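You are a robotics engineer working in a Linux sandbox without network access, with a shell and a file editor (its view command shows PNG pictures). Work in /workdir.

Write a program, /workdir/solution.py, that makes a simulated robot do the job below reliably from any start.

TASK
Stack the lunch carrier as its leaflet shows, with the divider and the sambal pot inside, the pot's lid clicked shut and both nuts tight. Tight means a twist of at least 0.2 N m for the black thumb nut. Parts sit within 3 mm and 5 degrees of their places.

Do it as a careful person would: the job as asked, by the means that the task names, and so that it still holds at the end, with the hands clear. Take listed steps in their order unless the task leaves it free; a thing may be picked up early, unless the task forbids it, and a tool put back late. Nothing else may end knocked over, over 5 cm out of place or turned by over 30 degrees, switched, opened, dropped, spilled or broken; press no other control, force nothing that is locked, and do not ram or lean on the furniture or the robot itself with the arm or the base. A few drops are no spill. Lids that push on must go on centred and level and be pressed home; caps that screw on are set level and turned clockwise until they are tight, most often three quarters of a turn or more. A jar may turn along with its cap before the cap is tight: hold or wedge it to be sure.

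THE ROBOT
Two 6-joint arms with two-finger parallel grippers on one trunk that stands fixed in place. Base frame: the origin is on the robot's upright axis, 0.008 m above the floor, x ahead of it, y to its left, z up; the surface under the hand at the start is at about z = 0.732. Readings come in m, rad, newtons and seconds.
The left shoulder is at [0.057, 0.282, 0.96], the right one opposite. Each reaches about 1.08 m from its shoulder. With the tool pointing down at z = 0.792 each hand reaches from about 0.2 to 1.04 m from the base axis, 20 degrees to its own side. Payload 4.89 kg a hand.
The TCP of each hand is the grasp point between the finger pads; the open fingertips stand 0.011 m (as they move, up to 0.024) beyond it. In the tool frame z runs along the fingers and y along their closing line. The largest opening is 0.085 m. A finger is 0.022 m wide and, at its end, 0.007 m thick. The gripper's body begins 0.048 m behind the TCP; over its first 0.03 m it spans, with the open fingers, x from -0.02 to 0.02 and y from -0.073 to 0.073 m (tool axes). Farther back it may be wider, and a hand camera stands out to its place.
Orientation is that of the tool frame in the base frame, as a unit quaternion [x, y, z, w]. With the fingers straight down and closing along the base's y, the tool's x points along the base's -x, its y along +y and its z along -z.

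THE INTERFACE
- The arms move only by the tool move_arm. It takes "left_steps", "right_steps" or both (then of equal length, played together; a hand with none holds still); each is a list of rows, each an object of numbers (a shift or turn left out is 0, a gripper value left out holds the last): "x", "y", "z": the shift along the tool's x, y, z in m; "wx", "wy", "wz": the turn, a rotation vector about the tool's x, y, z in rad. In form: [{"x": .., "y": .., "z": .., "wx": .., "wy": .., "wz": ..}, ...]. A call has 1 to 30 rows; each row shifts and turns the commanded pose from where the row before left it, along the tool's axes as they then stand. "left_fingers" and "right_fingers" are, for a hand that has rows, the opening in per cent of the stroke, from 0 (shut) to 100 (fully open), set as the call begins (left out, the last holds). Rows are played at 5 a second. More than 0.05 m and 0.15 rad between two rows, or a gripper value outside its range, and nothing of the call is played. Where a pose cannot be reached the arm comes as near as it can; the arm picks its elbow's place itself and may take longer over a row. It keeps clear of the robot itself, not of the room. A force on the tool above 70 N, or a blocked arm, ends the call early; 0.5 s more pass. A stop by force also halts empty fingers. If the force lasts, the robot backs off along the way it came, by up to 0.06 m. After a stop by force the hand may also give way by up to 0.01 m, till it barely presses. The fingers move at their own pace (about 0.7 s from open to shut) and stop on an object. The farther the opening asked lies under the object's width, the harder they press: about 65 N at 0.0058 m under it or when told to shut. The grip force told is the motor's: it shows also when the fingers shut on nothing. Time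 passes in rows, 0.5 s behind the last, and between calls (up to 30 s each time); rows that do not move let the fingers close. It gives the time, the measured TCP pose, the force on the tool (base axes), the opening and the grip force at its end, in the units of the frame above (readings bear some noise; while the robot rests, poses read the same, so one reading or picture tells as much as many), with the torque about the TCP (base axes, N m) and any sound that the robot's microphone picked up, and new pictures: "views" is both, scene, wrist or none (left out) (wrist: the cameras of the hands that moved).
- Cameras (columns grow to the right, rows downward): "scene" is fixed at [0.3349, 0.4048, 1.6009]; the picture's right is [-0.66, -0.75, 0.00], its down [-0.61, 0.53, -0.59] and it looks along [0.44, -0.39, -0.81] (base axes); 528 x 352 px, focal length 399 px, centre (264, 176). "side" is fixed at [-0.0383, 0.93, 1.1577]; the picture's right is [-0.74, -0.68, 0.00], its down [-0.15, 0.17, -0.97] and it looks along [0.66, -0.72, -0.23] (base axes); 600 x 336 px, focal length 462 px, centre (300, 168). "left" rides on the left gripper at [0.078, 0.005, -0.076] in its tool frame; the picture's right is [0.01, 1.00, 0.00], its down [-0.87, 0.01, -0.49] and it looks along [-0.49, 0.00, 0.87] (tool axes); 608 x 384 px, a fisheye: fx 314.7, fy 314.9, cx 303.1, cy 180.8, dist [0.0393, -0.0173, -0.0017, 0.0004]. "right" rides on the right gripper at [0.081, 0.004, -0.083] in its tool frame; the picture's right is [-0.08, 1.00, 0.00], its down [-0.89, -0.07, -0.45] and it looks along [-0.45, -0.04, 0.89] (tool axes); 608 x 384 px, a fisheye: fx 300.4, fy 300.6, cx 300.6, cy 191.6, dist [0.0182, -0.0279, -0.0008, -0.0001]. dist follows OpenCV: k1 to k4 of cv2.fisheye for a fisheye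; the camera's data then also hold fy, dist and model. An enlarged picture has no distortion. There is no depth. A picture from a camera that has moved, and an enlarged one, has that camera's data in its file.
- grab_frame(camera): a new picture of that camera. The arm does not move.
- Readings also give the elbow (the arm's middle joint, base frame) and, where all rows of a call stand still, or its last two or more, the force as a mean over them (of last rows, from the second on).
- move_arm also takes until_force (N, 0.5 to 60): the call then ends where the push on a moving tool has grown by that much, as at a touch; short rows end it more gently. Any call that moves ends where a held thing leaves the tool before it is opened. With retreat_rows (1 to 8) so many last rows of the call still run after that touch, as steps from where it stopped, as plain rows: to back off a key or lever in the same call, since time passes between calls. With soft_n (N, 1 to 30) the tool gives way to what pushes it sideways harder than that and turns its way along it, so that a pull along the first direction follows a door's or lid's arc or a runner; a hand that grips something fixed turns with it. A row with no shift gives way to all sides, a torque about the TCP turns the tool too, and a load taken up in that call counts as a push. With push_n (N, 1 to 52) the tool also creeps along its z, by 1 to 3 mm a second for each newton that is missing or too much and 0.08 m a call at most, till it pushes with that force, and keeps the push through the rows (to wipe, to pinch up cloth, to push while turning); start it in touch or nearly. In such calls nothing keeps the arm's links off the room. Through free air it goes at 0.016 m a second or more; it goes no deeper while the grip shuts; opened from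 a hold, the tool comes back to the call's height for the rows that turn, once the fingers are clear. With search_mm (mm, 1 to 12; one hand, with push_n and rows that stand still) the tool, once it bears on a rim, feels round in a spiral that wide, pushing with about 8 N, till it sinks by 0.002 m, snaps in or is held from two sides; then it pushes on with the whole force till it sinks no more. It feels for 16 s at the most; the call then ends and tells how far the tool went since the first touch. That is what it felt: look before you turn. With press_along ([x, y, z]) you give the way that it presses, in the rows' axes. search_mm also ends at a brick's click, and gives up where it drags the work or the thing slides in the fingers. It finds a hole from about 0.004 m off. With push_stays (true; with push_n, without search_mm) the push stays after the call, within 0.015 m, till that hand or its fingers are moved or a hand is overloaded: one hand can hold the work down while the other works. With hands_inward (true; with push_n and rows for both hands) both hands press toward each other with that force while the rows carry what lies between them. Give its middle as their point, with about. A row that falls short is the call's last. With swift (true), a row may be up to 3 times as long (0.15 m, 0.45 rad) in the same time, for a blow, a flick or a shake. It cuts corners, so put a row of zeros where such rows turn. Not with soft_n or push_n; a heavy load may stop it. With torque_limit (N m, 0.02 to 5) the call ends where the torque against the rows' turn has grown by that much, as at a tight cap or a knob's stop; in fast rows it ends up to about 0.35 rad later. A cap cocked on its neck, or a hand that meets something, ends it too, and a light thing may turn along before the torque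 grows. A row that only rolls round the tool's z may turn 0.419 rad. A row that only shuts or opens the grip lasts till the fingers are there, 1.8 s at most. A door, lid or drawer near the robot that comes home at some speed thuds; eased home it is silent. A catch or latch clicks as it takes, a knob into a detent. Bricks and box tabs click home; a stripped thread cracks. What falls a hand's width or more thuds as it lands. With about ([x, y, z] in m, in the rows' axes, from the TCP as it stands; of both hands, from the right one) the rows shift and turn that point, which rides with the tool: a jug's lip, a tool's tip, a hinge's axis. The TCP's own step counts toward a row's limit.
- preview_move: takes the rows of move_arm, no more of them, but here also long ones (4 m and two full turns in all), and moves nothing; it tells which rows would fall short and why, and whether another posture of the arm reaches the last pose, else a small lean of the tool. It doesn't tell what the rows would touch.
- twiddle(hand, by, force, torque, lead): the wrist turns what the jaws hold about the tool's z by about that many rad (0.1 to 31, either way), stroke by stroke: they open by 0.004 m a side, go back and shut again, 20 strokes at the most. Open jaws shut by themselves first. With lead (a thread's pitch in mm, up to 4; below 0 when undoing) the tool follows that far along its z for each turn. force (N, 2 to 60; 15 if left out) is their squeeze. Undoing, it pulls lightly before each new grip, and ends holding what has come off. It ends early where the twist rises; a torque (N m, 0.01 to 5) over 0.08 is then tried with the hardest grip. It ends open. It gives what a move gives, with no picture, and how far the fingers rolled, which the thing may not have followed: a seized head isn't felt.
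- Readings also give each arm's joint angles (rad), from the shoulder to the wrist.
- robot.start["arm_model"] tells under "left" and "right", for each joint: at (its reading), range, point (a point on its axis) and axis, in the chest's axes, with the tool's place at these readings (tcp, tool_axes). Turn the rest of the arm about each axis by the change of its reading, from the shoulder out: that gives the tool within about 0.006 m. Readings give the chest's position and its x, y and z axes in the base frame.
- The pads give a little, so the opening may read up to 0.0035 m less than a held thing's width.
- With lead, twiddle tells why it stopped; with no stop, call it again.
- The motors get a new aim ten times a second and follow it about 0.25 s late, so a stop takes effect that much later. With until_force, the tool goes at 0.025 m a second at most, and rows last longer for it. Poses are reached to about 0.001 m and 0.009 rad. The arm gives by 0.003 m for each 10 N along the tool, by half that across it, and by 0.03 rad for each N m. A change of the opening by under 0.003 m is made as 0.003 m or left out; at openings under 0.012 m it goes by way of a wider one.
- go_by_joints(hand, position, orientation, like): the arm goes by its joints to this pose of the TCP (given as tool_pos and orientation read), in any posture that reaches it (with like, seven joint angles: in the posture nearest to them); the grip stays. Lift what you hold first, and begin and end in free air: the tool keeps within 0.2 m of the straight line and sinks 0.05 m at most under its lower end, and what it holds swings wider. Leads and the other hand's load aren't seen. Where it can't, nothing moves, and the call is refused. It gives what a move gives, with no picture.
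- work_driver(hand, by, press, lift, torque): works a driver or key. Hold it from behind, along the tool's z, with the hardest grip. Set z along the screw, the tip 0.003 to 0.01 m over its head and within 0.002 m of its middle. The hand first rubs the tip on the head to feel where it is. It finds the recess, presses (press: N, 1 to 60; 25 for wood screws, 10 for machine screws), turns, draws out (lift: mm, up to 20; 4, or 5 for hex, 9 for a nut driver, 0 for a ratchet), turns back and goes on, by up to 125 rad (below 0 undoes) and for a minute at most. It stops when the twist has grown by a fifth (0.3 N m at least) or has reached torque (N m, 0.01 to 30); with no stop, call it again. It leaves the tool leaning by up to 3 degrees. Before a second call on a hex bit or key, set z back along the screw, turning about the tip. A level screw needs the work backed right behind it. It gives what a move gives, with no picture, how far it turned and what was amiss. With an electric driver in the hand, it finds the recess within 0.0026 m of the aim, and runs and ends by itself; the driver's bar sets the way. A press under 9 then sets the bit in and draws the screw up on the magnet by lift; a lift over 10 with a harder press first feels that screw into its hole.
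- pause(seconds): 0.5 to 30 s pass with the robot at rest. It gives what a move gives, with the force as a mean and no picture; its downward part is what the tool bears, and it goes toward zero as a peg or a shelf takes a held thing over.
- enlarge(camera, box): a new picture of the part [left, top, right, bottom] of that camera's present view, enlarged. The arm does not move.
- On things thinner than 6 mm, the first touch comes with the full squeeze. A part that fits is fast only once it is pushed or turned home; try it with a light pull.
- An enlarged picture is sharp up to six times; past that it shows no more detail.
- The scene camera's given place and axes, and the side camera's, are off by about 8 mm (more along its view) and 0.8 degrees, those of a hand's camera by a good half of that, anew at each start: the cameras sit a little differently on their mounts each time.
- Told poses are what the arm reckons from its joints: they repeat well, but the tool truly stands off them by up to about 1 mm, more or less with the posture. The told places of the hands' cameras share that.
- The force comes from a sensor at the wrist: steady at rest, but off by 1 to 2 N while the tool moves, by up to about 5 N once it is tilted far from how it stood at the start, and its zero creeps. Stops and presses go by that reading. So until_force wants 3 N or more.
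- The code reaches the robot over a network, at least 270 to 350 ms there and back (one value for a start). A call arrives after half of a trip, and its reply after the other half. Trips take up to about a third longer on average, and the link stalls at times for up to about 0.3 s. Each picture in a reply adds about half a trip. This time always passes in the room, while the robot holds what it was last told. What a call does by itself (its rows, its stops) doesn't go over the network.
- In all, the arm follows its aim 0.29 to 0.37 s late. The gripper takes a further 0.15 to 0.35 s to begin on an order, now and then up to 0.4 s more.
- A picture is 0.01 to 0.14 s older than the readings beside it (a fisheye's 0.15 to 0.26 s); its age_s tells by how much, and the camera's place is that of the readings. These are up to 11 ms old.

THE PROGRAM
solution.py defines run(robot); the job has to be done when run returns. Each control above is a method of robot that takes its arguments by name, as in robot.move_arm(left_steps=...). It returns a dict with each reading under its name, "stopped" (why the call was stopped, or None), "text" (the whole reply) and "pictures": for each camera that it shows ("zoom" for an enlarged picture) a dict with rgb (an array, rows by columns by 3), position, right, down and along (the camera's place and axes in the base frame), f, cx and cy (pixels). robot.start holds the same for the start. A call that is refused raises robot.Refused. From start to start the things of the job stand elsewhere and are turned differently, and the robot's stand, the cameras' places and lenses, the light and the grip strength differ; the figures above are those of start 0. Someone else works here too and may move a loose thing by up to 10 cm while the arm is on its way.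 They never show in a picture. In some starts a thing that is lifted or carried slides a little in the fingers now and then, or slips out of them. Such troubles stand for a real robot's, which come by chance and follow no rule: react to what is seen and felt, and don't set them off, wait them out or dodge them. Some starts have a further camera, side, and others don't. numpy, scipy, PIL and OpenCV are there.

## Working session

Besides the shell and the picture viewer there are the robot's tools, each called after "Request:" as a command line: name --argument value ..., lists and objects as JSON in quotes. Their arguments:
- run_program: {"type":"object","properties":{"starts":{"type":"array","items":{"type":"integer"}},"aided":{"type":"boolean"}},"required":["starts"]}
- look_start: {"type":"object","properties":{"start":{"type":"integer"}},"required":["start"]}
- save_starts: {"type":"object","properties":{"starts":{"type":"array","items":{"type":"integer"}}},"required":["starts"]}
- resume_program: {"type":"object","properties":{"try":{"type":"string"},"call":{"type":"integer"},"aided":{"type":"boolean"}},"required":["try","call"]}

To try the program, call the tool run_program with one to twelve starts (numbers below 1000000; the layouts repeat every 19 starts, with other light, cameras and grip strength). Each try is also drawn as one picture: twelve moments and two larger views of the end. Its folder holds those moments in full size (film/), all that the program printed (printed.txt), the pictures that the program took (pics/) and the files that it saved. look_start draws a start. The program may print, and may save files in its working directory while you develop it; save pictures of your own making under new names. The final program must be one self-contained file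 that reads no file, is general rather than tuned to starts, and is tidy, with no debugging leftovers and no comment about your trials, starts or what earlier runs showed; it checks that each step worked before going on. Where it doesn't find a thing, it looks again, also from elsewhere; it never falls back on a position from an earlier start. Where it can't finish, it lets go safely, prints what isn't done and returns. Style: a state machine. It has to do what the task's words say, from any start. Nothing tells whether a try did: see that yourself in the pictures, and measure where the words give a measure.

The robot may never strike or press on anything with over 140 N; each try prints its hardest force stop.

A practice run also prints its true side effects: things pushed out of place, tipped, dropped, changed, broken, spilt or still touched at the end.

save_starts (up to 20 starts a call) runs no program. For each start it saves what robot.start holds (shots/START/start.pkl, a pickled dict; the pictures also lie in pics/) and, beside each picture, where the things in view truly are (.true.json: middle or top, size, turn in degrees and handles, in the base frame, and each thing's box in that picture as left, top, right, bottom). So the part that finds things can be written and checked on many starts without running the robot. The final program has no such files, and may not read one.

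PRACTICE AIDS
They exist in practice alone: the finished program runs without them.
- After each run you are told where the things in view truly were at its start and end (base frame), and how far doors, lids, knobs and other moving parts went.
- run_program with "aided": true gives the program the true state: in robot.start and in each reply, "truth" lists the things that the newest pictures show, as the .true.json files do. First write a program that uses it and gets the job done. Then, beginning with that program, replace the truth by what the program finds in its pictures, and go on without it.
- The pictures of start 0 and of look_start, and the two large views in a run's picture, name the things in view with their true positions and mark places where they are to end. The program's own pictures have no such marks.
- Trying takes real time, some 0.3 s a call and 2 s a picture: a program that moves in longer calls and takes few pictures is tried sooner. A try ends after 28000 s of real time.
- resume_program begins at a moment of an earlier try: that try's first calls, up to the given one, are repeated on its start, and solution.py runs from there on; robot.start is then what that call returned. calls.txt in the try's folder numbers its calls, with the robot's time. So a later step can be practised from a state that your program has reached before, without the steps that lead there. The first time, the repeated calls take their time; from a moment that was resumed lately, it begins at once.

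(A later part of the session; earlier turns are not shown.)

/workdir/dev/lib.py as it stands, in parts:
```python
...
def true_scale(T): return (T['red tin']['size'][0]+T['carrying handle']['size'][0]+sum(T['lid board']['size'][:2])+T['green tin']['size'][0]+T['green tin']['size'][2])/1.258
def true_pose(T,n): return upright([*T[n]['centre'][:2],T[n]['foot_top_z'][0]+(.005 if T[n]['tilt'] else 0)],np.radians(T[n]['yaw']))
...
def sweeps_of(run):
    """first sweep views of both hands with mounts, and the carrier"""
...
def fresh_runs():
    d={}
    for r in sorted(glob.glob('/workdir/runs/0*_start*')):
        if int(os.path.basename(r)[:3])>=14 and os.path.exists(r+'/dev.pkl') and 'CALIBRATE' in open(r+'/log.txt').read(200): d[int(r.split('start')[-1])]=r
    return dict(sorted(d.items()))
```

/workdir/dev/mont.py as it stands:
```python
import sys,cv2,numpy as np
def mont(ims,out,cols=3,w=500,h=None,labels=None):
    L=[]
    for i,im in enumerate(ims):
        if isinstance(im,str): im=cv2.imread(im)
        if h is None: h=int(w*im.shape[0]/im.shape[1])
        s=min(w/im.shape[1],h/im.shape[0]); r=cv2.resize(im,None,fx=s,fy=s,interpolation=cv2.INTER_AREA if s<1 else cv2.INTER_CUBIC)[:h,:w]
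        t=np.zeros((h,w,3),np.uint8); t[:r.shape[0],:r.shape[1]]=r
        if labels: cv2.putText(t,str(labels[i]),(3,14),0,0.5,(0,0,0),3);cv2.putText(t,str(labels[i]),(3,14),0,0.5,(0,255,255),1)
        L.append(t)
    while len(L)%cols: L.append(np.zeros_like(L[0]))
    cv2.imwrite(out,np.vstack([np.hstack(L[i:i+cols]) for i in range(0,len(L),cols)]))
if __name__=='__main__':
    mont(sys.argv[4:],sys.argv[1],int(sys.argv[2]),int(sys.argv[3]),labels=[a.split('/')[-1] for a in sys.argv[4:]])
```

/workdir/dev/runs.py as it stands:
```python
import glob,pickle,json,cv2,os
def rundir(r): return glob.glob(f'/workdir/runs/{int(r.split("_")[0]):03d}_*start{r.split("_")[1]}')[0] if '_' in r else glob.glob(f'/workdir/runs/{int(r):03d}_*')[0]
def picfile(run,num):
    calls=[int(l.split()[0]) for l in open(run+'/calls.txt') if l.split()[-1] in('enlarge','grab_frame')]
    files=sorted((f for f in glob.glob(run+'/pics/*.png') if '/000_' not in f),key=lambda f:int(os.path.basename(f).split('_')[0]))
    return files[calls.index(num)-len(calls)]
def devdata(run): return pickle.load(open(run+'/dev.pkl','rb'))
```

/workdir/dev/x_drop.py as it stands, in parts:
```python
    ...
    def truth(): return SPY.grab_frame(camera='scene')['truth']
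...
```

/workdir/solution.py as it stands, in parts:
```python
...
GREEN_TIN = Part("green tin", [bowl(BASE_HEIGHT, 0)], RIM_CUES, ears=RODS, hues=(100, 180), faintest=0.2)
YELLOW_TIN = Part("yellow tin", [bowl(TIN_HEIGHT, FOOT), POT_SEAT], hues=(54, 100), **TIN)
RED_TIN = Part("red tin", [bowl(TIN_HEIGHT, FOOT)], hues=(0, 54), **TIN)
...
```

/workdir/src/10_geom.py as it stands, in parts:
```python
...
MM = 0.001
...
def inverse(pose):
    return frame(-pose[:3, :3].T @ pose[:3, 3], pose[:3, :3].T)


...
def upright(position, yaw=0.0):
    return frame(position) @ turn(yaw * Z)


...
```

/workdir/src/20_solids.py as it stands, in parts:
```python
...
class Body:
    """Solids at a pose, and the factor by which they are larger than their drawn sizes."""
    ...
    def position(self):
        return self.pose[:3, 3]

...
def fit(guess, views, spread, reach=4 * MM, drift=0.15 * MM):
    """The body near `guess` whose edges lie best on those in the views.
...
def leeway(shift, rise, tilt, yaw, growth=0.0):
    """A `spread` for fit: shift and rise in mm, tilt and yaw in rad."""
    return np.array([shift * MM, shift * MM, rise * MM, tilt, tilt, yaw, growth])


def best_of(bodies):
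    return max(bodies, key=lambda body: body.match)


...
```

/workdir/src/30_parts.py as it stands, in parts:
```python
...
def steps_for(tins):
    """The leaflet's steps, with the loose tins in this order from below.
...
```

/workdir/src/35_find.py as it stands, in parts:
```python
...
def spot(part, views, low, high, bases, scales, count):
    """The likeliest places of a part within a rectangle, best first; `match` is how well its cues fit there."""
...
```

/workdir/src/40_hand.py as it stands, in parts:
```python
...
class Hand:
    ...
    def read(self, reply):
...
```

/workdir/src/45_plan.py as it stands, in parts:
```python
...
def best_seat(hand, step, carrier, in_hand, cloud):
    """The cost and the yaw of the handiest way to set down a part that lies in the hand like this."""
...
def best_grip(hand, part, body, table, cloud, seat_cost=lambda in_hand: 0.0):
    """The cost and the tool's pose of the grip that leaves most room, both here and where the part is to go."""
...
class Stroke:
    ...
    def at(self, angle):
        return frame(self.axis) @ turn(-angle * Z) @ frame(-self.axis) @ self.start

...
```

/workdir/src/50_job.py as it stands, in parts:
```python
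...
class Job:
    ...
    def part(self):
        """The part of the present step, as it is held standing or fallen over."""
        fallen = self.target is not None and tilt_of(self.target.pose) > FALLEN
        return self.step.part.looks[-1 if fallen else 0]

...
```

```bash
cd /workdir && cat src/30_parts.py src/35_find.py
```

```text
# ---------------------------------------------------------------- the parts (mm, origin under the middle)

ROD_X, ROD_TOP, BASE_HEIGHT, TIN_HEIGHT, FOOT, FLOOR, PLATE = 75.05, 184.0, 55.0, 58.0, 5.0, 8.0, 3.0
SLOT_FLOOR, EARS_Z = 4.2, 41.0
STOREY = TIN_HEIGHT - FOOT
LID_TOP = BASE_HEIGHT + 2 * STOREY + PLATE
PITCH = 1.0
SNUG = 0.13                             # N m: the twist of a nut that has come down on the handle
TIGHT = {0.6: 1, 0.42: 6, 0.25: 50}     # twists (N m), and after how many nudges that bear them a nut is tight
POT_HEIGHT, POT_SHOULDER, CAP_HEIGHT, NUT_HEIGHT, DIVIDER_HEIGHT, GRIP_Z = 31.0, 24.0, 12.0, 15.0, 42.8, 45.8

# Colour measures as weights of log red, green and blue; their differences ignore exposure and colour cast.
DARK, PALE, REDDISH, GREENISH, WHITISH = (-1, 0, 0), (-1, 0, 1), (1, -1, 0), (-1, 1, 0), (-0.7, 0, 1)


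@dataclass(eq=False)
class Part:
    """What a part looks like and how it can be held."""
    name: str
    core: list                                  # its solids, but for the ears
    cues: list                                  # colour measure, a clear difference, pairs of points (more, less)
    ears: list = field(default_factory=list)    # the solids that show how a round core is turned
    oblong: bool = False
    hues: tuple = None                          # the range of its enamel's hue
    faintest: float = 0.4                       # the least fit of its cues that is worth a closer look
    doubt: float = 2.5                          # by how much its height may be misjudged when it is in its place
    holds: list = field(default_factory=list)   # middle of the grip, the hand's yaw, and a cost
    width: float = 0.0                          # between the pads
    squeezes: tuple = (np.inf,)                 # by how much the opening asked may lie under that, gentlest first
    depth: float = 0.0                          # how far the fingertips go past the middle of the grip
    gape: float = 15.0                          # by how much the fingers open wider than that width
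    stance: np.ndarray = field(default_factory=frame)   # how it lies on the table
    fallen: "Part" = None                       # how it looks and is held when it has fallen over

    @property
    def solids(self):
        return self.core + self.ears

    @property
    def height(self):
        return max(solid.corners()[:, 2].max() for solid in self.core)

    @property
    def middle(self):
        return self.height / 2 * Z

    @property
    def is_round(self):
        return not (self.oblong or self.ears)

    @property
    def looks(self):
        return [self, self.fallen] if self.fallen else [self]

    def stance_at(self, scale):
        return frame(self.stance[:3, 3] * MM * scale, self.stance[:3, :3])

    def may_fall(self, axis, cues, **grip):
        """Adds how the part looks when it lies on its side, fallen over about this axis."""
        pose = turn(np.pi / 2 * axis) @ frame(-self.middle)
        lowest = min(apply(pose, solid.corners())[:, 2].min() for solid in self.core)
        self.fallen = replace(self, cues=cues, stance=shifted(pose, -lowest * Z), gape=9.0, **grip)


def bowl(height, foot):
    under = [(0, 0, 0)] + ([(58.5, 0, 0.3), (58.5, foot, 0)] if foot else [])
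    return Turned(under + [(62, foot, 0.3), (62, height - 2.1, 0), (63.45, height - 2.1, 1), (63.45, height, 1),
                           (59.8, height, 1), (59.8, height - 2.1, 1), (60, height - 2.1, 0), (60, foot + 3, 0),
                           (0, foot + 3, 0)], flank=0.5, spacing=4)


def eyelets(top, bore, radius, neck, root):
    solids, low = [], top - 2.9
    for side in (-1, 1):
        joint = side * (ROD_X - np.sqrt(radius ** 2 - neck ** 2))
        lines = [((side * root, y, z), (joint, y, z), 1) for y in (-neck, neck) for z in (low, top)]
        solids += [Turned([(bore, low, 0.6), (radius, low, 0.6), (radius, top, 1), (bore, top, 1.5), (bore, low, 0)],
                          at=(side * ROD_X, 0, 0), spacing=1.5),
                   Block((side * root, 0.3 - neck, low), (side * (ROD_X - bore - 1), neck - 0.3, top + 0.3),
                         lines=lines, spacing=2)]
    return solids


def ring(more, more_z, less, less_z, count=16):
    """Pairs of points on two circles round the upright axis."""
    return list(zip(circle_of(more_z * Z, more, count), circle_of(less_z * Z, less, count)))


def all_round(z, cost=lambda yaw: 0.0):
    return [(z * Z, yaw, cost(yaw)) for yaw in np.radians(np.arange(0, 360, 15))]


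ROD_TIPS = [Turned([(2.95, 166.4, 0), (2.95, ROD_TOP - 1.5, 1), (1.97, ROD_TOP, 1), (0, ROD_TOP, 0)],
                   at=(side * ROD_X, 0, 0), spacing=1) for side in (-1, 1)]
RODS = ROD_TIPS + [solid for side in (-1, 1) for solid in (
    Turned([(2.95, 27, 0), (2.95, 166.4, 0.3)], at=(side * ROD_X, 0, 0)),
    Block((side * 62, -5.9, 22), (side * 81, 5.9, 27), 0.6))]
POT_SEAT = Turned([(25.5, FLOOR + 0.3, 0.3), (25.5, 15, 0.5), (21.8, 15, 0.5), (21.8, FLOOR + 0.3, 0.3)])
RIM_CUES = [(DARK, 0.3, ring(61.6, 57, 56, 57, 32)), (DARK, 0.15, ring(61.6, 57, 67, 57, 32))]
TIN = dict(cues=RIM_CUES, faintest=0.2, ears=eyelets(43.9, 4.0, 9.5, 6.0, 62.0), width=3.6, depth=11,
           holds=[(apply(turn(yaw * Z), (0, side * 61.4, 47)), yaw, abs(np.sin(yaw))) for side in (-1, 1)
                  for yaw in np.radians([0, 15, -15, 30, -30, 180, 195, 165, 210, 150])])

GREEN_TIN = Part("green tin", [bowl(BASE_HEIGHT, 0)], RIM_CUES, ears=RODS, hues=(100, 180), faintest=0.2)
YELLOW_TIN = Part("yellow tin", [bowl(TIN_HEIGHT, FOOT), POT_SEAT], hues=(54, 100), **TIN)
RED_TIN = Part("red tin", [bowl(TIN_HEIGHT, FOOT)], hues=(0, 54), **TIN)
DIVIDER = Part(
    "divider",
    [Block((-1.55, -57.9, 0), (1.55, 57.9, DIVIDER_HEIGHT), spacing=2)],
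    [(PALE, 0.8, [((0, y, 40), (x, y, 40)) for x in (-40, 40) for y in range(-50, 51, 25)]),
     (PALE, 0.8, [((0, side * 52, z), (0, side * 65, z)) for side in (-1, 1) for z in (6, 22, 40)]),
     ((0, -1, 1), 0.3, [((0, y, z), (0, np.sign(y) * 70, z)) for y in (-40, -15, 15, 40) for z in (22, 40)])],
    oblong=True, doubt=4.5, width=3.1, depth=9,
    holds=[((0, y, 33.8), side * np.pi / 2, abs(y) / 200) for y in (0, -15, 15, -30, 30) for side in (-1, 1)])
POT = Part(
    "sambal pot",
    [Turned([(0, 0, 0), (19.5, 0, 0), (21, 1.5, 1), (21, POT_SHOULDER, 1), (18.55, POT_SHOULDER, 0.3), (18.55, 30, 1),
             (17.6, POT_HEIGHT, 0.5), (15.9, POT_HEIGHT, 1), (15.9, 28.1, 1), (0, 28.1, 0)], spacing=2)],
    [(PALE, 0.4, ring(18, 29, 9, 29) + ring(18, 29, 13, 29)), (WHITISH, 0.25, ring(18, 29, 32, 15)),
     (REDDISH, 0.2, ring(4, 29, 18, 29))],
    holds=all_round(18), width=42, squeezes=(1.3, 1.7, 2.1), depth=6.5)
ORANGE_LID = Part(
    "orange lid",
    [Turned([(0, 9.8, 0), (18.5, 9.8, 0.6), (18.5, 1.1, 0.6), (19.6, 0, 1), (22.45, 0, 1), (22.45, 10.45, 1),
             (20.95, CAP_HEIGHT, 1), (0, CAP_HEIGHT, 0)], spacing=1.5)],
    [((1, 0, 0), 0.08, ring(18, 11, 28, 6) + ring(19, 6, 25, 6)), ((2, -1, 0), 0.15, ring(8, 11, 29, 6)),
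     ((1, -0.75, 0), 0.06, ring(18, 11, 27, 6) + ring(13, 11, 34, 6))],
    holds=all_round(7.5), width=44.9, squeezes=(3.2, 4.2), depth=4.5)
GREEN_LID = Part(
    "green lid",
    [Turned([(0, 0, 0), (58.5, 0, 0.1), (58.5, FOOT, 0), (63.4, FOOT, 1), (63.4, 6.9, 1), (62.6, 7.7, 0), (0, 7.7, 0)],
            spacing=4),
     Turned([(10.5, 8, 1), (10.5, 24.55, 0.5), (9.1, 26, 1), (0, 26, 0)], spacing=1.5)],
    [(GREENISH, 0.3, ring(58, 7, 69, 7, 24) + ring(40, 7, 72, 7)), (DARK, 0.5, ring(5, 22, 70, 7)),
     ((0, -1, 0), 0.5, ring(5, 22, 25, 7))],
    ears=eyelets(8.0, 3.75, 9.5, 6.2, 63.4), holds=all_round(18, lambda yaw: 0.25 * abs(np.cos(yaw))), width=21, depth=7)
HANDLE = Part(
    "handle",
    eyelets(PLATE, 3.7, 11.5, 10.9, 35.8) + [
        Block((-33, -10.7, 0), (-35.8, 10.7, 55), spacing=1.2), Block((33, -10.7, 0), (35.8, 10.7, 55), spacing=1.2),
        Turned([(8.7, -32.9, 1), (8.7, 32.9, 1)], at=(0, 0, GRIP_Z), rotvec=np.pi / 2 * Y)],
    [(PALE, 0.25, [((side * x, y * 7, 3), (side * x, y * 16, 3)) for x in (50, 60, 69, 78) for y in (-1, 1)]
      + [((side * 83, 0, 3), (side * 92, 0, 3))] * 2) for side in (-1, 1)]
    + [((0.5, -1, -0.5), 0.4, [((x, 0, 48), (x, y, 48)) for x in range(-26, 27, 13) for y in (-17, 17)])],
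    oblong=True, faintest=0.35, holds=[(GRIP_Z * Z, yaw, 0.0) for yaw in (0, np.pi)], width=17.4, depth=12)
NUT = Part(
    "thumb nut",
    [Turned([(0, 0, 0), (9, 0, 0.2), (9, 5, 0), (13.6, 5, 1), (13.6, 13.4, 1), (12.2, NUT_HEIGHT, 1),
             (0, NUT_HEIGHT, 0)], spacing=1.5), Turned([(3.2, NUT_HEIGHT, 1.5)], spacing=0.5)],
    [(DARK, 0.6, ring(8, 14, 24, 8) + ring(10, 8, 19, 8)), (PALE, 0.25, ring(8, 14, 26, 8)),
     (REDDISH, 0.08, ring(25, 8, 8, 14))],
    holds=all_round(10.5), width=26.8, depth=6)
LARGE_FIRST = [YELLOW_TIN, RED_TIN, GREEN_LID, HANDLE, DIVIDER, POT, ORANGE_LID, NUT]

FACE = ([((side * 13, y, 2), (side * 30, y, 2)) for side in (-1, 1) for y in (-45, -15, 15, 45)]
        + [((x, side * 50, 2), (x, side * 67, 2)) for side in (-1, 1) for x in (-10, 10)])
DIVIDER.may_fall(
    Y, [(PALE, 0.6, FACE), ((0, -1, 1), 0.25, FACE)], width=DIVIDER_HEIGHT, squeezes=(3.5, 4.5), depth=4.5,
    holds=[((0, y, 1.55), side * np.pi / 2, 0.42 - abs(y) / 100) for y in (-42, 42, -26, 26) for side in (-1, 1)])
HANDLE.may_fall(
    X, [(PALE, 0.2, [((side * x, 26, 11), (side * x, y, 11)) for x in (45, 58) for y in (10, 42)]
         + [((side * 34.4, y, 11), (side * x, y, 11)) for x in (18, 50) for y in (0, 12)]) for side in (-1, 1)]
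    + [((0.5, -1, -0.5), 0.4, [((x, -18, 11), (x, y, 11)) for x in (-24, -8, 8, 24) for y in (-36, 0)])],
    width=71.6, depth=4)
POT.may_fall(X, [(WHITISH, 0.25, ring(8, 21, 36, 21) + ring(13, 21, 30, 21))], depth=8)
ORANGE_LID.may_fall(X, [(colour, 1.5 * clear, ring(4, 22, 28, 22)) for colour, clear, _ in ORANGE_LID.cues], depth=4)
NUT.may_fall(X, [(DARK, 0.6, ring(5, 13, 22, 13)), (PALE, 0.25, ring(5, 13, 26, 13))], depth=4)

SHEET = Block((-210, 0, 0), (210, -1, 297), rotvec=0.47 * X)
LEAFLET = Part(
    "leaflet", [SHEET],
    [(PALE, 0.25, [((x, -4, 7), (x, 8, 0)) for x in range(-200, 201, 40)]),
     (PALE, 0.25, [((side * 203, -z / 2, z), (side * 218, -z / 2, z)) for z in (7, 30) for side in (-1, 1)])],
    oblong=True)
# The lower and the upper loose tin in the leaflet's picture of the finished stack.
PICTURED_TINS = apply(SHEET.pose, [[(x, 0, z) for x in range(13, 38, 4)] for z in (31, 48)])


@dataclass(eq=False)
class Step:
    """One picture of the leaflet."""
    part: Part
    hand: str
    seat: np.ndarray        # where the part belongs, from under the middle of the green tin
    entry: float            # the height over its seat at which it meets what takes it
    host: list              # the solids that take it
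    proud: float = 0.0      # how far over its seat it may rest until it is pressed or screwed home
    action: str = "fit"     # or, for a nut that is on its rod already, "start" or "tighten"
    raised: float = 0.0     # how far over its seat the part was seen after this step

    @property
    def place(self):
        return tuple(self.seat)

    @cached_property
    def solids(self):
        return [solid.moved(self.seat) for solid in self.part.solids]


def steps_for(tins):
    """The leaflet's steps, with the loose tins in this order from below.

    One nut is started before the other is tightened, lest that one lever the lid up."""
    steps = [Step(DIVIDER, "right", SLOT_FLOOR * Z, BASE_HEIGHT - SLOT_FLOOR, GREEN_TIN.solids)]
    base = BASE_HEIGHT - FOOT
    for tin in tins:
        steps.append(Step(tin, "left", base * Z, ROD_TOP - EARS_Z - base, GREEN_TIN.solids))
        if POT_SEAT in tin.core:
            pot = Step(POT, "right", (base + FLOOR) * Z, 7, steps[-1].solids)
            steps += [pot, Step(ORANGE_LID, "right", pot.seat + POT_SHOULDER * Z, POT_HEIGHT - POT_SHOULDER, pot.solids, 2)]
        base += STOREY
    nuts = [Step(NUT, "right", tip.pose[:3, 3] + (LID_TOP + PLATE) * Z, ROD_TOP - LID_TOP - PLATE, [tip], 8)
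            for tip in ROD_TIPS]
    return [*steps, Step(GREEN_LID, "right", base * Z, ROD_TOP - FOOT - base, RODS),
            Step(HANDLE, "right", LID_TOP * Z, ROD_TOP - LID_TOP, RODS, 2),
            *nuts, replace(nuts[1], action="start"), *(replace(nut, action="tighten") for nut in nuts)]

# ---------------------------------------------------------------- finding parts

FALLEN = 0.9    # rad: the tilt past which a part has to be righted before it can be used


def cue_scores(cues, views, low, high, base, scale, yaws, step=2 * MM):
    """How well the cues fit for a part that stands at height `base`, over a grid of places and for each yaw."""
    rim = 2 + int(max(np.linalg.norm(pairs, axis=-1).max() for _, _, pairs in cues) * MM * scale / step)
    shape = np.ceil((np.asarray(high) - low)[1::-1] / step).astype(int)
    levels = {}
    for z in {point[2] for _, _, pairs in cues for pair in pairs for point in pair}:
        level = Level(np.asarray(low) - rim * step, np.asarray(high) + (rim + 1) * step, base + z * MM * scale, step)
        levels[z] = [level.picture(view, np.log(cv2.GaussianBlur(view.rgb.astype(np.float32), (0, 0), 0.6) + 12))
                     for view in views]
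    scores = np.zeros((len(cues), len(yaws), *shape), np.float32)
    for score, (colour, clear, pairs) in zip(scores, cues):
        layers = {z: np.array([np.where(valid, logs @ np.float32(colour) / clear, np.nan) for logs, valid in levels[z]])
                  for z in {point[2] for pair in pairs for point in pair}}
        for index, yaw in enumerate(yaws):
            total, count = np.zeros((2, *shape), np.float32)
            for pair in pairs:
                cells = rim + np.rint(apply(turn(yaw * Z), pair) * MM * scale / step).astype(int)
                more, less = (layers[point[2]][:, j:j + shape[0], i:i + shape[1]]
                              for point, (i, j, _) in zip(pair, cells))
                difference = more - less
                count += np.sum(difference == difference, axis=0, dtype=np.float32)
                total += np.minimum(np.fmax(difference + 0.5, 0), 1.5).sum(axis=0)
            score[index] = (total - 0.5 * count) / (np.maximum(count, 0.8 * len(pairs)) + 0.05 * len(pairs) * len(views))
    return (scores.mean(axis=0) + scores.min(axis=0)) / 2


def spot(part, views, low, high, bases, scales, count):
    """The likeliest places of a part within a rectangle, best first; `match` is how well its cues fit there."""
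    yaws = np.radians(np.arange(0, 180, 5)) * (2 if tilt_of(part.stance) else 1) if part.oblong else [0.0]
    trials = [(base, scale) for base in bases for scale in scales]
    maps, turns = [], []
    for base, scale in trials:
        scores = cue_scores(part.cues, views, low, high, base, scale, yaws)
        scores = np.array([cv2.GaussianBlur(score, (0, 0), 0.7) for score in scores])
        maps.append(scores.max(axis=0))
        turns.append(scores.argmax(axis=0))
    maps, found = np.array(maps), []
    apart = 10 if part is NUT else 20
    for _ in range(count):
        trial, j, i = np.unravel_index(np.argmax(maps), maps.shape)
        base, scale = trials[trial]
        place = (low[0] + 2 * MM * i, low[1] + 2 * MM * j, base)
        found.append(Body(part.solids, upright(place, yaws[turns[trial][j, i]]) @ part.stance_at(scale), scale))
        found[-1].match = float(maps[trial, j, i])
        maps[:, max(0, j - apart):j + apart, max(0, i - apart):i + apart] = -1
    return found


def respot(part, body, views, reach=8 * MM, rises=(0,)):
    """Where, close to a body, the colour cues fit best: those of the standing part, and those of the fallen one."""
    middle = body.point(part.middle)
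    bases = [middle[2] - apply(look.stance, part.middle)[2] * MM * body.scale for look in part.looks]
    return [spot(look, views, middle[:2] - reach, middle[:2] + reach + MM, np.add(base, rises), [body.scale], 1)[0]
            for look, base in zip(part.looks, bases)]


def has_colour(part, tin, views):
    """Whether the enamel on a tin's wall has the hue (degrees, in Lab) of that part; true of all but tins."""
    if part.hues is None:
        return True
    angles, heights = np.meshgrid(np.radians(np.arange(0, 360, 3)), np.arange(14, 48, 3))
    points = tin.point(np.column_stack([62.3 * np.cos(angles.ravel()), 62.3 * np.sin(angles.ravel()), heights.ravel()]))
    outward = unit((points - tin.position) * [1, 1, 0])
    total = np.zeros(2)
    for view in views:
        pixels = view.project(points)
        facing = np.sum(outward * unit(view.eye - points), axis=1)
        tint = view.sample(pixels)[:, 1:]
        total += (np.maximum(facing - 0.1, 0) * view.shows(pixels) * np.linalg.norm(tint, axis=1)) @ tint
    return part.hues[0] < np.degrees(np.arctan2(total[1], total[0])) <= part.hues[1]


def pictured_tins(leaflet, views):
    """The loose tins in the order, from below, in which the leaflet shows them; None if the views don't tell."""
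    redder = []
    for view in views:
        pixels = view.project(leaflet.point(PICTURED_TINS))
        lower, upper = np.log(view.sample(pixels, view.rgb) + 12.0) @ REDDISH
        redder += list((upper - lower)[view.shows(pixels).all(axis=0)])
    log("pictured", len(redder), np.median(redder) if redder else 0)  #DEV
    if len(redder) < 5 or abs(np.median(redder)) < 0.1:
        return None
    return [YELLOW_TIN, RED_TIN] if np.median(redder) > 0 else [RED_TIN, YELLOW_TIN]


def find_yaw(body, ears, views):
    """The turns about its own axis at which a round part's eyelets or rods show best."""
    yaws, scores = np.radians(np.arange(0, 180, 1.5)), []
    for yaw in yaws:
        equations = edge_equations(Body(ears, body.pose @ turn(yaw * Z), body.scale), views, 1.3 * MM)
        if equations is None:
            scores.append(0.0)
            continue
        _, _, strengths, weights, _ = equations
        scores.append(np.sum(strengths.max(axis=1) * weights) / (np.sum(weights) + 30))
    scores = np.array(scores)
    peaks = np.flatnonzero((scores >= np.roll(scores, 1)) & (scores >= np.roll(scores, -1)))
    return yaws[peaks[np.argsort(-scores[peaks])[:6]]]


def tumbles(part, guess):
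    """The poses, round the middle of the guess, in which a part may have come to lie."""
    if part.oblong:
        long = unit(rotvec_of(part.fallen.stance))
        turns = [turn(pitch * np.cross(long, Z)) @ turn(roll * long)
                 for pitch in (0, -0.25, 0.25, -0.5, 0.5) for roll in np.radians(np.arange(-108, 109, 18))]
        ahead = guess.pose[:3, :3] @ long
        yaw = np.arctan2(np.cross(long, ahead)[2], long @ ahead)
    else:
        tilts = (0.22, 0.45) if part.ears else (0.55, 1.05, 1.57, 2.2, 3.0)
        turns, yaw = [turn(tilt * axis) for tilt in tilts for axis in circle_of(0, 1)], 0.0
    return [upright(guess.point(part.middle), yaw) @ way @ frame(-part.middle * MM * guess.scale) for way in turns]


def right_way_round(divider, views):
    """A lying divider, turned so that its cut-off corners are the lower ones."""
    ends = [(np.sign(divider.pose[2, 0]) * 1.5, side, end) for end in (-1, 1) for side in (-1, 1)]
    corners, within = (divider.point(DIVIDER.middle + np.multiply(ends, out)) for out in ((1, 57.2, 20.4), (1, 53, 16)))
    cut = sum(np.linalg.norm(view.sample(view.project(corners)) - view.sample(view.project(within)), axis=1)
              * view.shows(view.project(corners)) for view in views)
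    if cut[2:].sum() > cut[:2].sum():
        divider.pose = divider.pose @ frame(DIVIDER_HEIGHT * MM * divider.scale * Z) @ turn(np.pi * X)
    return divider


def rough_fit(part, guess, views, growth):
    """The part's core, fitted from several poses round the guess."""
    pose, top = guess.pose, frame(part.height * MM * guess.scale * Z)
    spread = leeway(6, 8, 0.25 if part is POT else 0.08, 0.08, growth)
    sight = unit(np.mean([view.eye for view in views], axis=0) - guess.position)
    starts = [shifted(pose, by * MM * sight) for by in (0, -8, 8)]
    starts += [pose @ top @ turn(0.9 * spread[3] * axis) @ inverse(top) for axis in (X, -X, Y, -Y)]
    return best_of(fit(Body(part.core, start, guess.scale), views, spread, 7 * MM, 0.3 * MM) for start in starts)


def levelled(part, body, views, growth):
    """The body fitted anew, as if it lay squarely on level ground."""
    up = body.pose[2, :3]
    axis = np.sign(up) * (np.abs(up) == np.abs(up).max())
    slant = np.arccos(min(axis @ up, 1))
    pivot = frame(part.middle * (2 if axis[2] > 0 else 1) * MM * body.scale)
    level = body.at(body.pose @ pivot @ turn(slant * unit(np.cross(axis, up))) @ inverse(pivot))
    level = polish(level, views, np.r_[np.full(3, 2 * MM), 0.03 * np.abs(axis), growth])
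    return level if slant < 0.03 or level.match > body.match - 0.04 else body


def locate(part, guesses, views, growth=0.0):
    """Measures a part that stands or lies within a centimetre or two of the guesses."""
    body = best_of(rough_fit(part, guess, views, growth) for guess in guesses)
    for rise, enough in ((0, 0.85), (-15, 0.6), (15, 0.6)):
        if part.holds and body.match < enough:
            tumbled = best_of(fit(body.at(shifted(start, rise * MM * Z)), views, leeway(6, 6, 0.2, 0.2), 8 * MM, 0.3 * MM)
                              for start in tumbles(part, best_of(guesses)))
            tumbled = rough_fit(part, tumbled, views, growth)
            log("tumbled", body.match, tumbled.match, np.degrees(tilt_of(tumbled.pose)), tumbled.evidence / (body.evidence + 1))  #DEV
            if tumbled.match > body.match + 0.06 and tumbled.evidence > body.evidence:
                body = tumbled
    if part.ears:
        behind = screened(views, [body])
        ears = best_of(fit(Body(part.ears, body.pose @ turn(yaw * Z), body.scale), behind,
                           leeway(0.4, 0.4, 0.004, 0.03), 2 * MM) for yaw in find_yaw(body, part.ears, behind))
        body = Body(part.solids, body.pose @ turn(yaw_of(inverse(body.pose) @ ears.pose) * Z), body.scale)
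    body = levelled(part, polish(body, views, leeway(2, 2, 0.05, 0.03, growth)), views, growth)
    return right_way_round(body, views) if part is DIVIDER and tilt_of(body.pose) > FALLEN else body


def in_fingers(part, before, tool, opening, views):
    """Measures a held part, which may have slid down or swung between the pads since it lay like `before`."""
    if part is DIVIDER:
        return fit(before, views, np.array([0.4 * MM, 0, 0, 0, 0, 0, 0]), 1.2 * MM)
    pads = tool @ frame((fingertip(opening) - part.depth * MM * before.scale) * Z)
    slides = [frame(by * MM * Z) for by in (0, 5, 10)] + [turn(by * Y) for by in (-0.24, -0.12, 0.12, 0.24)]
    slid = best_of(fit(before.at(pads @ slide @ inverse(pads) @ before.pose), views, leeway(3, 3, 0.06, 0.04))
                   for slide in slides)
    slid = polish(slid, views, leeway(1.5, 1.5, 0.03, 0.02))
    steady = fit(before, views, leeway(0.5, 0.3, 0.008, 0.005), 1.5 * MM)
    return slid if slid.match > steady.match + 0.04 else steady


def flat_in_pads(pose):
    """The pose (tool axes) that the divider takes as the pads close on its faces."""
    face = np.sign(pose[1, 0]) * Y
    up = unit(pose[:3, 2] * [1, 0, 1])
    return frame(pose[:3, 3] * [1, 0, 1], np.column_stack([face, np.cross(up, face), up]))
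```

```bash
cd /workdir && . dev/env && cat dev/lib.py; python - <<'E'
import json
T=json.load(open('dev/truth.json'))['3']
print(T if isinstance(T,dict) and 0 else [ (t if 'leaf' in str(t) else None) for t in (T.items() if isinstance(T,dict) else T)])
print(open('dev/leaf.json').read()[:400])
E
```

```text
import sys,glob,pickle,json,time
sys.path.insert(0,'/workdir/dev')
from mont import mont
for _f in sorted(glob.glob('/workdir/src/*.py')): exec(compile(open(_f).read(),_f,'exec'))
np.set_printoptions(precision=2,suppress=True,linewidth=200)
def six(T): return np.r_[T[:3,3],rotvec_of(T)]*1e3
STARTS=[0]+list(range(20,38))
def data(s): return pickle.load(open(glob.glob(f'/workdir/runs/00[56]_start{s}/data.pkl')[0],'rb'))
def mkview(d,M=np.eye(4),hide=True):
    v=View(d['pic'],M)
    if hide: hide_gripper(v,d['tool'],d['opening'])
    return v
def draw(view,bodies,crop=True,gamma=.7,size=608,pad=15,mask=False):
    im=(255*(view.rgb[...,::-1]/255)**gamma).astype(np.uint8)
    if mask: im[view.free==0,2]=160
    P=[b.outline(view)[1] for b in bodies]; lo=np.zeros(2);hi=view.size-1.
    if crop and sum(map(len,P)): A=np.vstack(P);lo=A.min(0)-pad;hi=A.max(0)+pad
    k=size/max(hi-lo)
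    im=cv2.warpAffine(im,np.array([[k,0,-k*lo[0]],[0,k,-k*lo[1]]]),(size,size),flags=cv2.INTER_CUBIC)
    for px,c in zip(P,[(0,255,0),(255,0,255),(0,0,255),(255,255,0)]*5):
        for p in (px-lo)*k: cv2.circle(im,(int(p[0]*16),int(p[1]*16)),10,c,-1,cv2.LINE_AA,4)
    return im
def sharp(b,views,w=.2e-3):
    e=edge_equations(b,views,1e-3)
    if e is None: return 0
    return np.average(np.max(e[2]*np.exp(-.5*(e[1]/np.maximum(w,.5*e[4][:,None]))**2),1),weights=e[3])
def learn(dims,make,items,keys,steps=(.4,.25,.12),reach=1.2e-3,drift=.15e-3):
    """items: [body,views,spread,arg]; coordinate search of dims with refits"""
    def score(keep=False):
        t=0
        for it in items:
            b=fit(Body(make(*it[3:]),it[0].pose,it[0].scale),it[1],it[2],reach,drift); t+=b.match
            if keep: it[0]=b
        return t/len(items)
    best=score(True)
    for st in steps:
        for k in keys:
            v=dims[k]; f={0:score()}
            for i in (-1,1): dims[k]=v+i*st; f[i]=score()
            while True:
                i=max(f,key=f.get)
                if (i-1 in f and i+1 in f) or abs(i)>5: break
                j=i+np.sign(i); dims[k]=v+j*st; f[j]=score()
            d=(f[i+1]-f[i-1])/(2*(2*f[i]-f[i-1]-f[i+1])+1e-9) if abs(i)<=5 else 0
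            dims[k]=round(float(v+(i+d)*st),2); best=score(True)
        print(round(best,3),{k:dims[k] for k in keys},flush=True)
def true_scale(T): return (T['red tin']['size'][0]+T['carrying handle']['size'][0]+sum(T['lid board']['size'][:2])+T['green tin']['size'][0]+T['green tin']['size'][2])/1.258
def true_pose(T,n): return upright([*T[n]['centre'][:2],T[n]['foot_top_z'][0]+(.005 if T[n]['tilt'] else 0)],np.radians(T[n]['yaw']))
from runs import *
def log(*a,**k): pass
note=log
def noteviews(run,n):
    V=[]
    for num,pose,rec,_ in n['views']:
        f=picfile(run,num);p=json.load(open(f[:-3]+'json'));p['rgb']=cv2.imread(f)[...,::-1]
        v=View(p);v.pose=pose;hide_gripper(v,rec[1],rec[2]);v.tool=rec[1];v.opening=rec[2];V.append(v)
    return V
def sweeps_of(run):
    """first sweep views of both hands with mounts, and the carrier"""
    D=devdata(run);S=[s for k,s in sorted(D['states'].items()) if s['carrier'] is not None and s['state']!='FIND_CARRIER'][0];out={}
    for h in ('left','right'):
        fs=sorted((f for f in glob.glob(f'{run}/pics/*_{h}.png') if '/000_' not in f),key=lambda f:int(os.path.basename(f).split('_')[0]))[:4];out[h]=[]
        for f in fs:
            p=json.load(open(f[:-3]+'json'));p['rgb']=cv2.imread(f)[...,::-1]
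            v=View(p,S['hands'][h]['mount']);hide_gripper(v,v.told@inverse(S['hands'][h]['bracket']),.0855);out[h].append(v)
    return out,Body(GREEN_TIN.solids,*S['carrier'][:2])
def fresh_runs():
    d={}
    for r in sorted(glob.glob('/workdir/runs/0*_start*')):
        if int(os.path.basename(r)[:3])>=14 and os.path.exists(r+'/dev.pkl') and 'CALIBRATE' in open(r+'/log.txt').read(200): d[int(r.split('start')[-1])]=r
    return dict(sorted(d.items()))
[None, None, None, None, None, None, None, None, None, None, None, None, ('lunch carrier leaflet', {'centre': [0.917, 0.054, 0.867], 'size': [0.42, 0.193, 0.265], 'yaw': -85.0, 'tilt': 0, 'foot_top_z': [0.735, 1.0]})]
{"10": {"name": "lunch carrier leaflet", "centre": [1.078, 0.032, 0.873], "size": [0.42, 0.193, 0.265], "yaw": -79.0, "tilt": 0, "foot_top_z": [0.741, 1.006]}, "17": {"name": "lunch carrier leaflet", "centre": [0.951, -0.006, 0.877], "size": [0.42, 0.193, 0.265], "yaw": -95.0, "tilt": 0, "foot_top_z": [0.745, 1.01]}, "18": {"name": "lunch carrier leaflet", "centre": [1.033, 0.079, 0.872], "size": 
```

```bash
cd /workdir && . dev/env && cat > dev/t_plan2.py <<'E'
from lib import *
import lib
TT=json.load(open('dev/truth.json'));NM=['blue divider','yellow tin','sambal pot','orange lid','red tin','green lid','carrying handle','nut0','nut1']
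class R: start=pickle.load(open('shots/0/start.pkl','rb'))
H={n:Hand(R,n) for n in('left','right')}
seen=set()
for s,r in fresh_runs().items():
    L=str(s%19)
    if L in seen: continue
    seen.add(L)
    sw,car0=sweeps_of(r)
    views=sum(sw.values(),[]);x,y,table=car0.position
    leaf=best_of(fit(g,views,leeway(6,1,0,.05),12*MM) for g in spot(LEAFLET,views,(x+.05,y-.18),(x+.34,y+.18),[table],[1.],4))
    T=TT[L];sc=true_scale(T);car=Body(GREEN_TIN.solids,true_pose(T,'green tin'),sc)
    # leaflet from truth of the layout
    t=T['lunch carrier leaflet'] if 'lunch carrier leaflet' in T else None
    D=[t for k,v in sorted(devdata(r)['truth'].items()) for t in v if 'leaflet' in t['name']][0]
    if t:
        rel=inverse(upright(D['centre'],np.radians(D['yaw'])))@leaf.pose
        leaf=leaf.at(upright(t['centre'],np.radians(t['yaw']))@rel)
    S=steps_for([YELLOW_TIN,RED_TIN])[:9]
    B=[Body(s_.part.solids,true_pose(T,n),sc) for s_,n in zip(S,NM)];line=f'{L:>2} d{np.linalg.norm(leaf.cloud()[:,:2]-car.position[:2],axis=1).min():.2f}';t0=time.time()
    for i,s_ in enumerate(S):
        stack=Body(GREEN_TIN.solids+[x for d in S[:i] for x in d.solids],car.pose,sc).cloud()
        cloud=np.vstack([stack]+[b.cloud() for b in B[i+1:]]);h=H[s_.hand]
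        f=lambda ih:best_seat(h,s_,car,ih,stack)[0]
        c0,t0_=best_grip(h,s_.part,B[i],car.position[2],cloud,f)
        c1,t1_=best_grip(h,s_.part,B[i],car.position[2],np.vstack([cloud,leaf.cloud()]),f)
        line+=f' |{c0:.1f}'+(f'>{c1:.1f}' if abs(c1-c0)>.01 else '')
    print(line,flush=True)
E
time python dev/t_plan2.py
```

```text
 0 d0.23 |0.5 |0.0 |0.8 |0.4 |0.1 |0.2 |0.1 |0.4 |0.0
 1 d0.18 |0.3 |0.2 |0.7 |0.4 |0.2 |0.0 |0.2 |0.1 |0.1
 3 d0.13 |0.4 |0.1 |0.7 |0.4 |0.2 |0.0 |0.2 |0.1 |0.1
 8 d0.14 |0.3 |0.0 |0.8 |0.4 |0.1 |0.2 |0.1 |0.0 |0.0
11 d0.15 |0.4 |0.2 |0.6 |0.3 |0.2 |0.1 |0.3 |0.0 |0.2
18 d0.12 |0.7 |0.0 |1.1 |0.4 |0.1 |0.3 |0.1 |0.7 |0.0
 2 d0.18 |0.2 |0.3 |0.7 |0.3 |0.1 |0.0 |0.2 |0.2 |0.1
 4 d0.12 |0.3 |0.0 |0.6 |0.3 |0.0 |0.1 |0.1 |0.0 |0.1
 5 d0.20 |0.2 |0.2 |0.6 |0.3 |0.1 |0.1 |0.2 |0.1 |0.2
 6 d0.14 |0.4 |0.1 |0.7 |0.4 |0.2 |0.2 |0.1 |0.0 |0.0
 7 d0.21 |0.2 |0.1 |0.6 |0.3 |0.1 |0.0 |0.2 |0.1 |0.1
 9 d0.14 |0.3 |0.1 |0.6 |0.3 |0.0 |0.2 |0.1 |0.1 |0.0
10 d0.24 |0.3 |0.1 |0.9 |0.4 |0.1 |0.1 |0.1 |0.1 |0.1
12 d0.16 |0.2 |0.1 |0.6 |0.3 |0.2 |0.0 |0.2 |0.1 |0.2
13 d0.14 |0.3 |0.2 |0.7 |0.4 |0.2 |0.1 |0.1 |0.2 |0.1
14 d0.22 |0.3 |0.1 |0.7 |0.4 |0.2 |0.1 |0.2 |0.1 |0.1
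17 d0.14 |0.2 |0.1 |0.6 |0.3 |0.1 |0.0 |0.1 |0.1 |0.1
15 d0.11 |0.5 |0.1 |0.8 |0.4 |0.1 |0.1 |0.2 |0.1 |0.2
16 d0.16 |0.3 |0.2 |0.7 |0.4 |0.2 |0.0 |0.4 |0.1 |0.4
real	2m27.471s
user	2m24.510s
sys	0m0.909s
```

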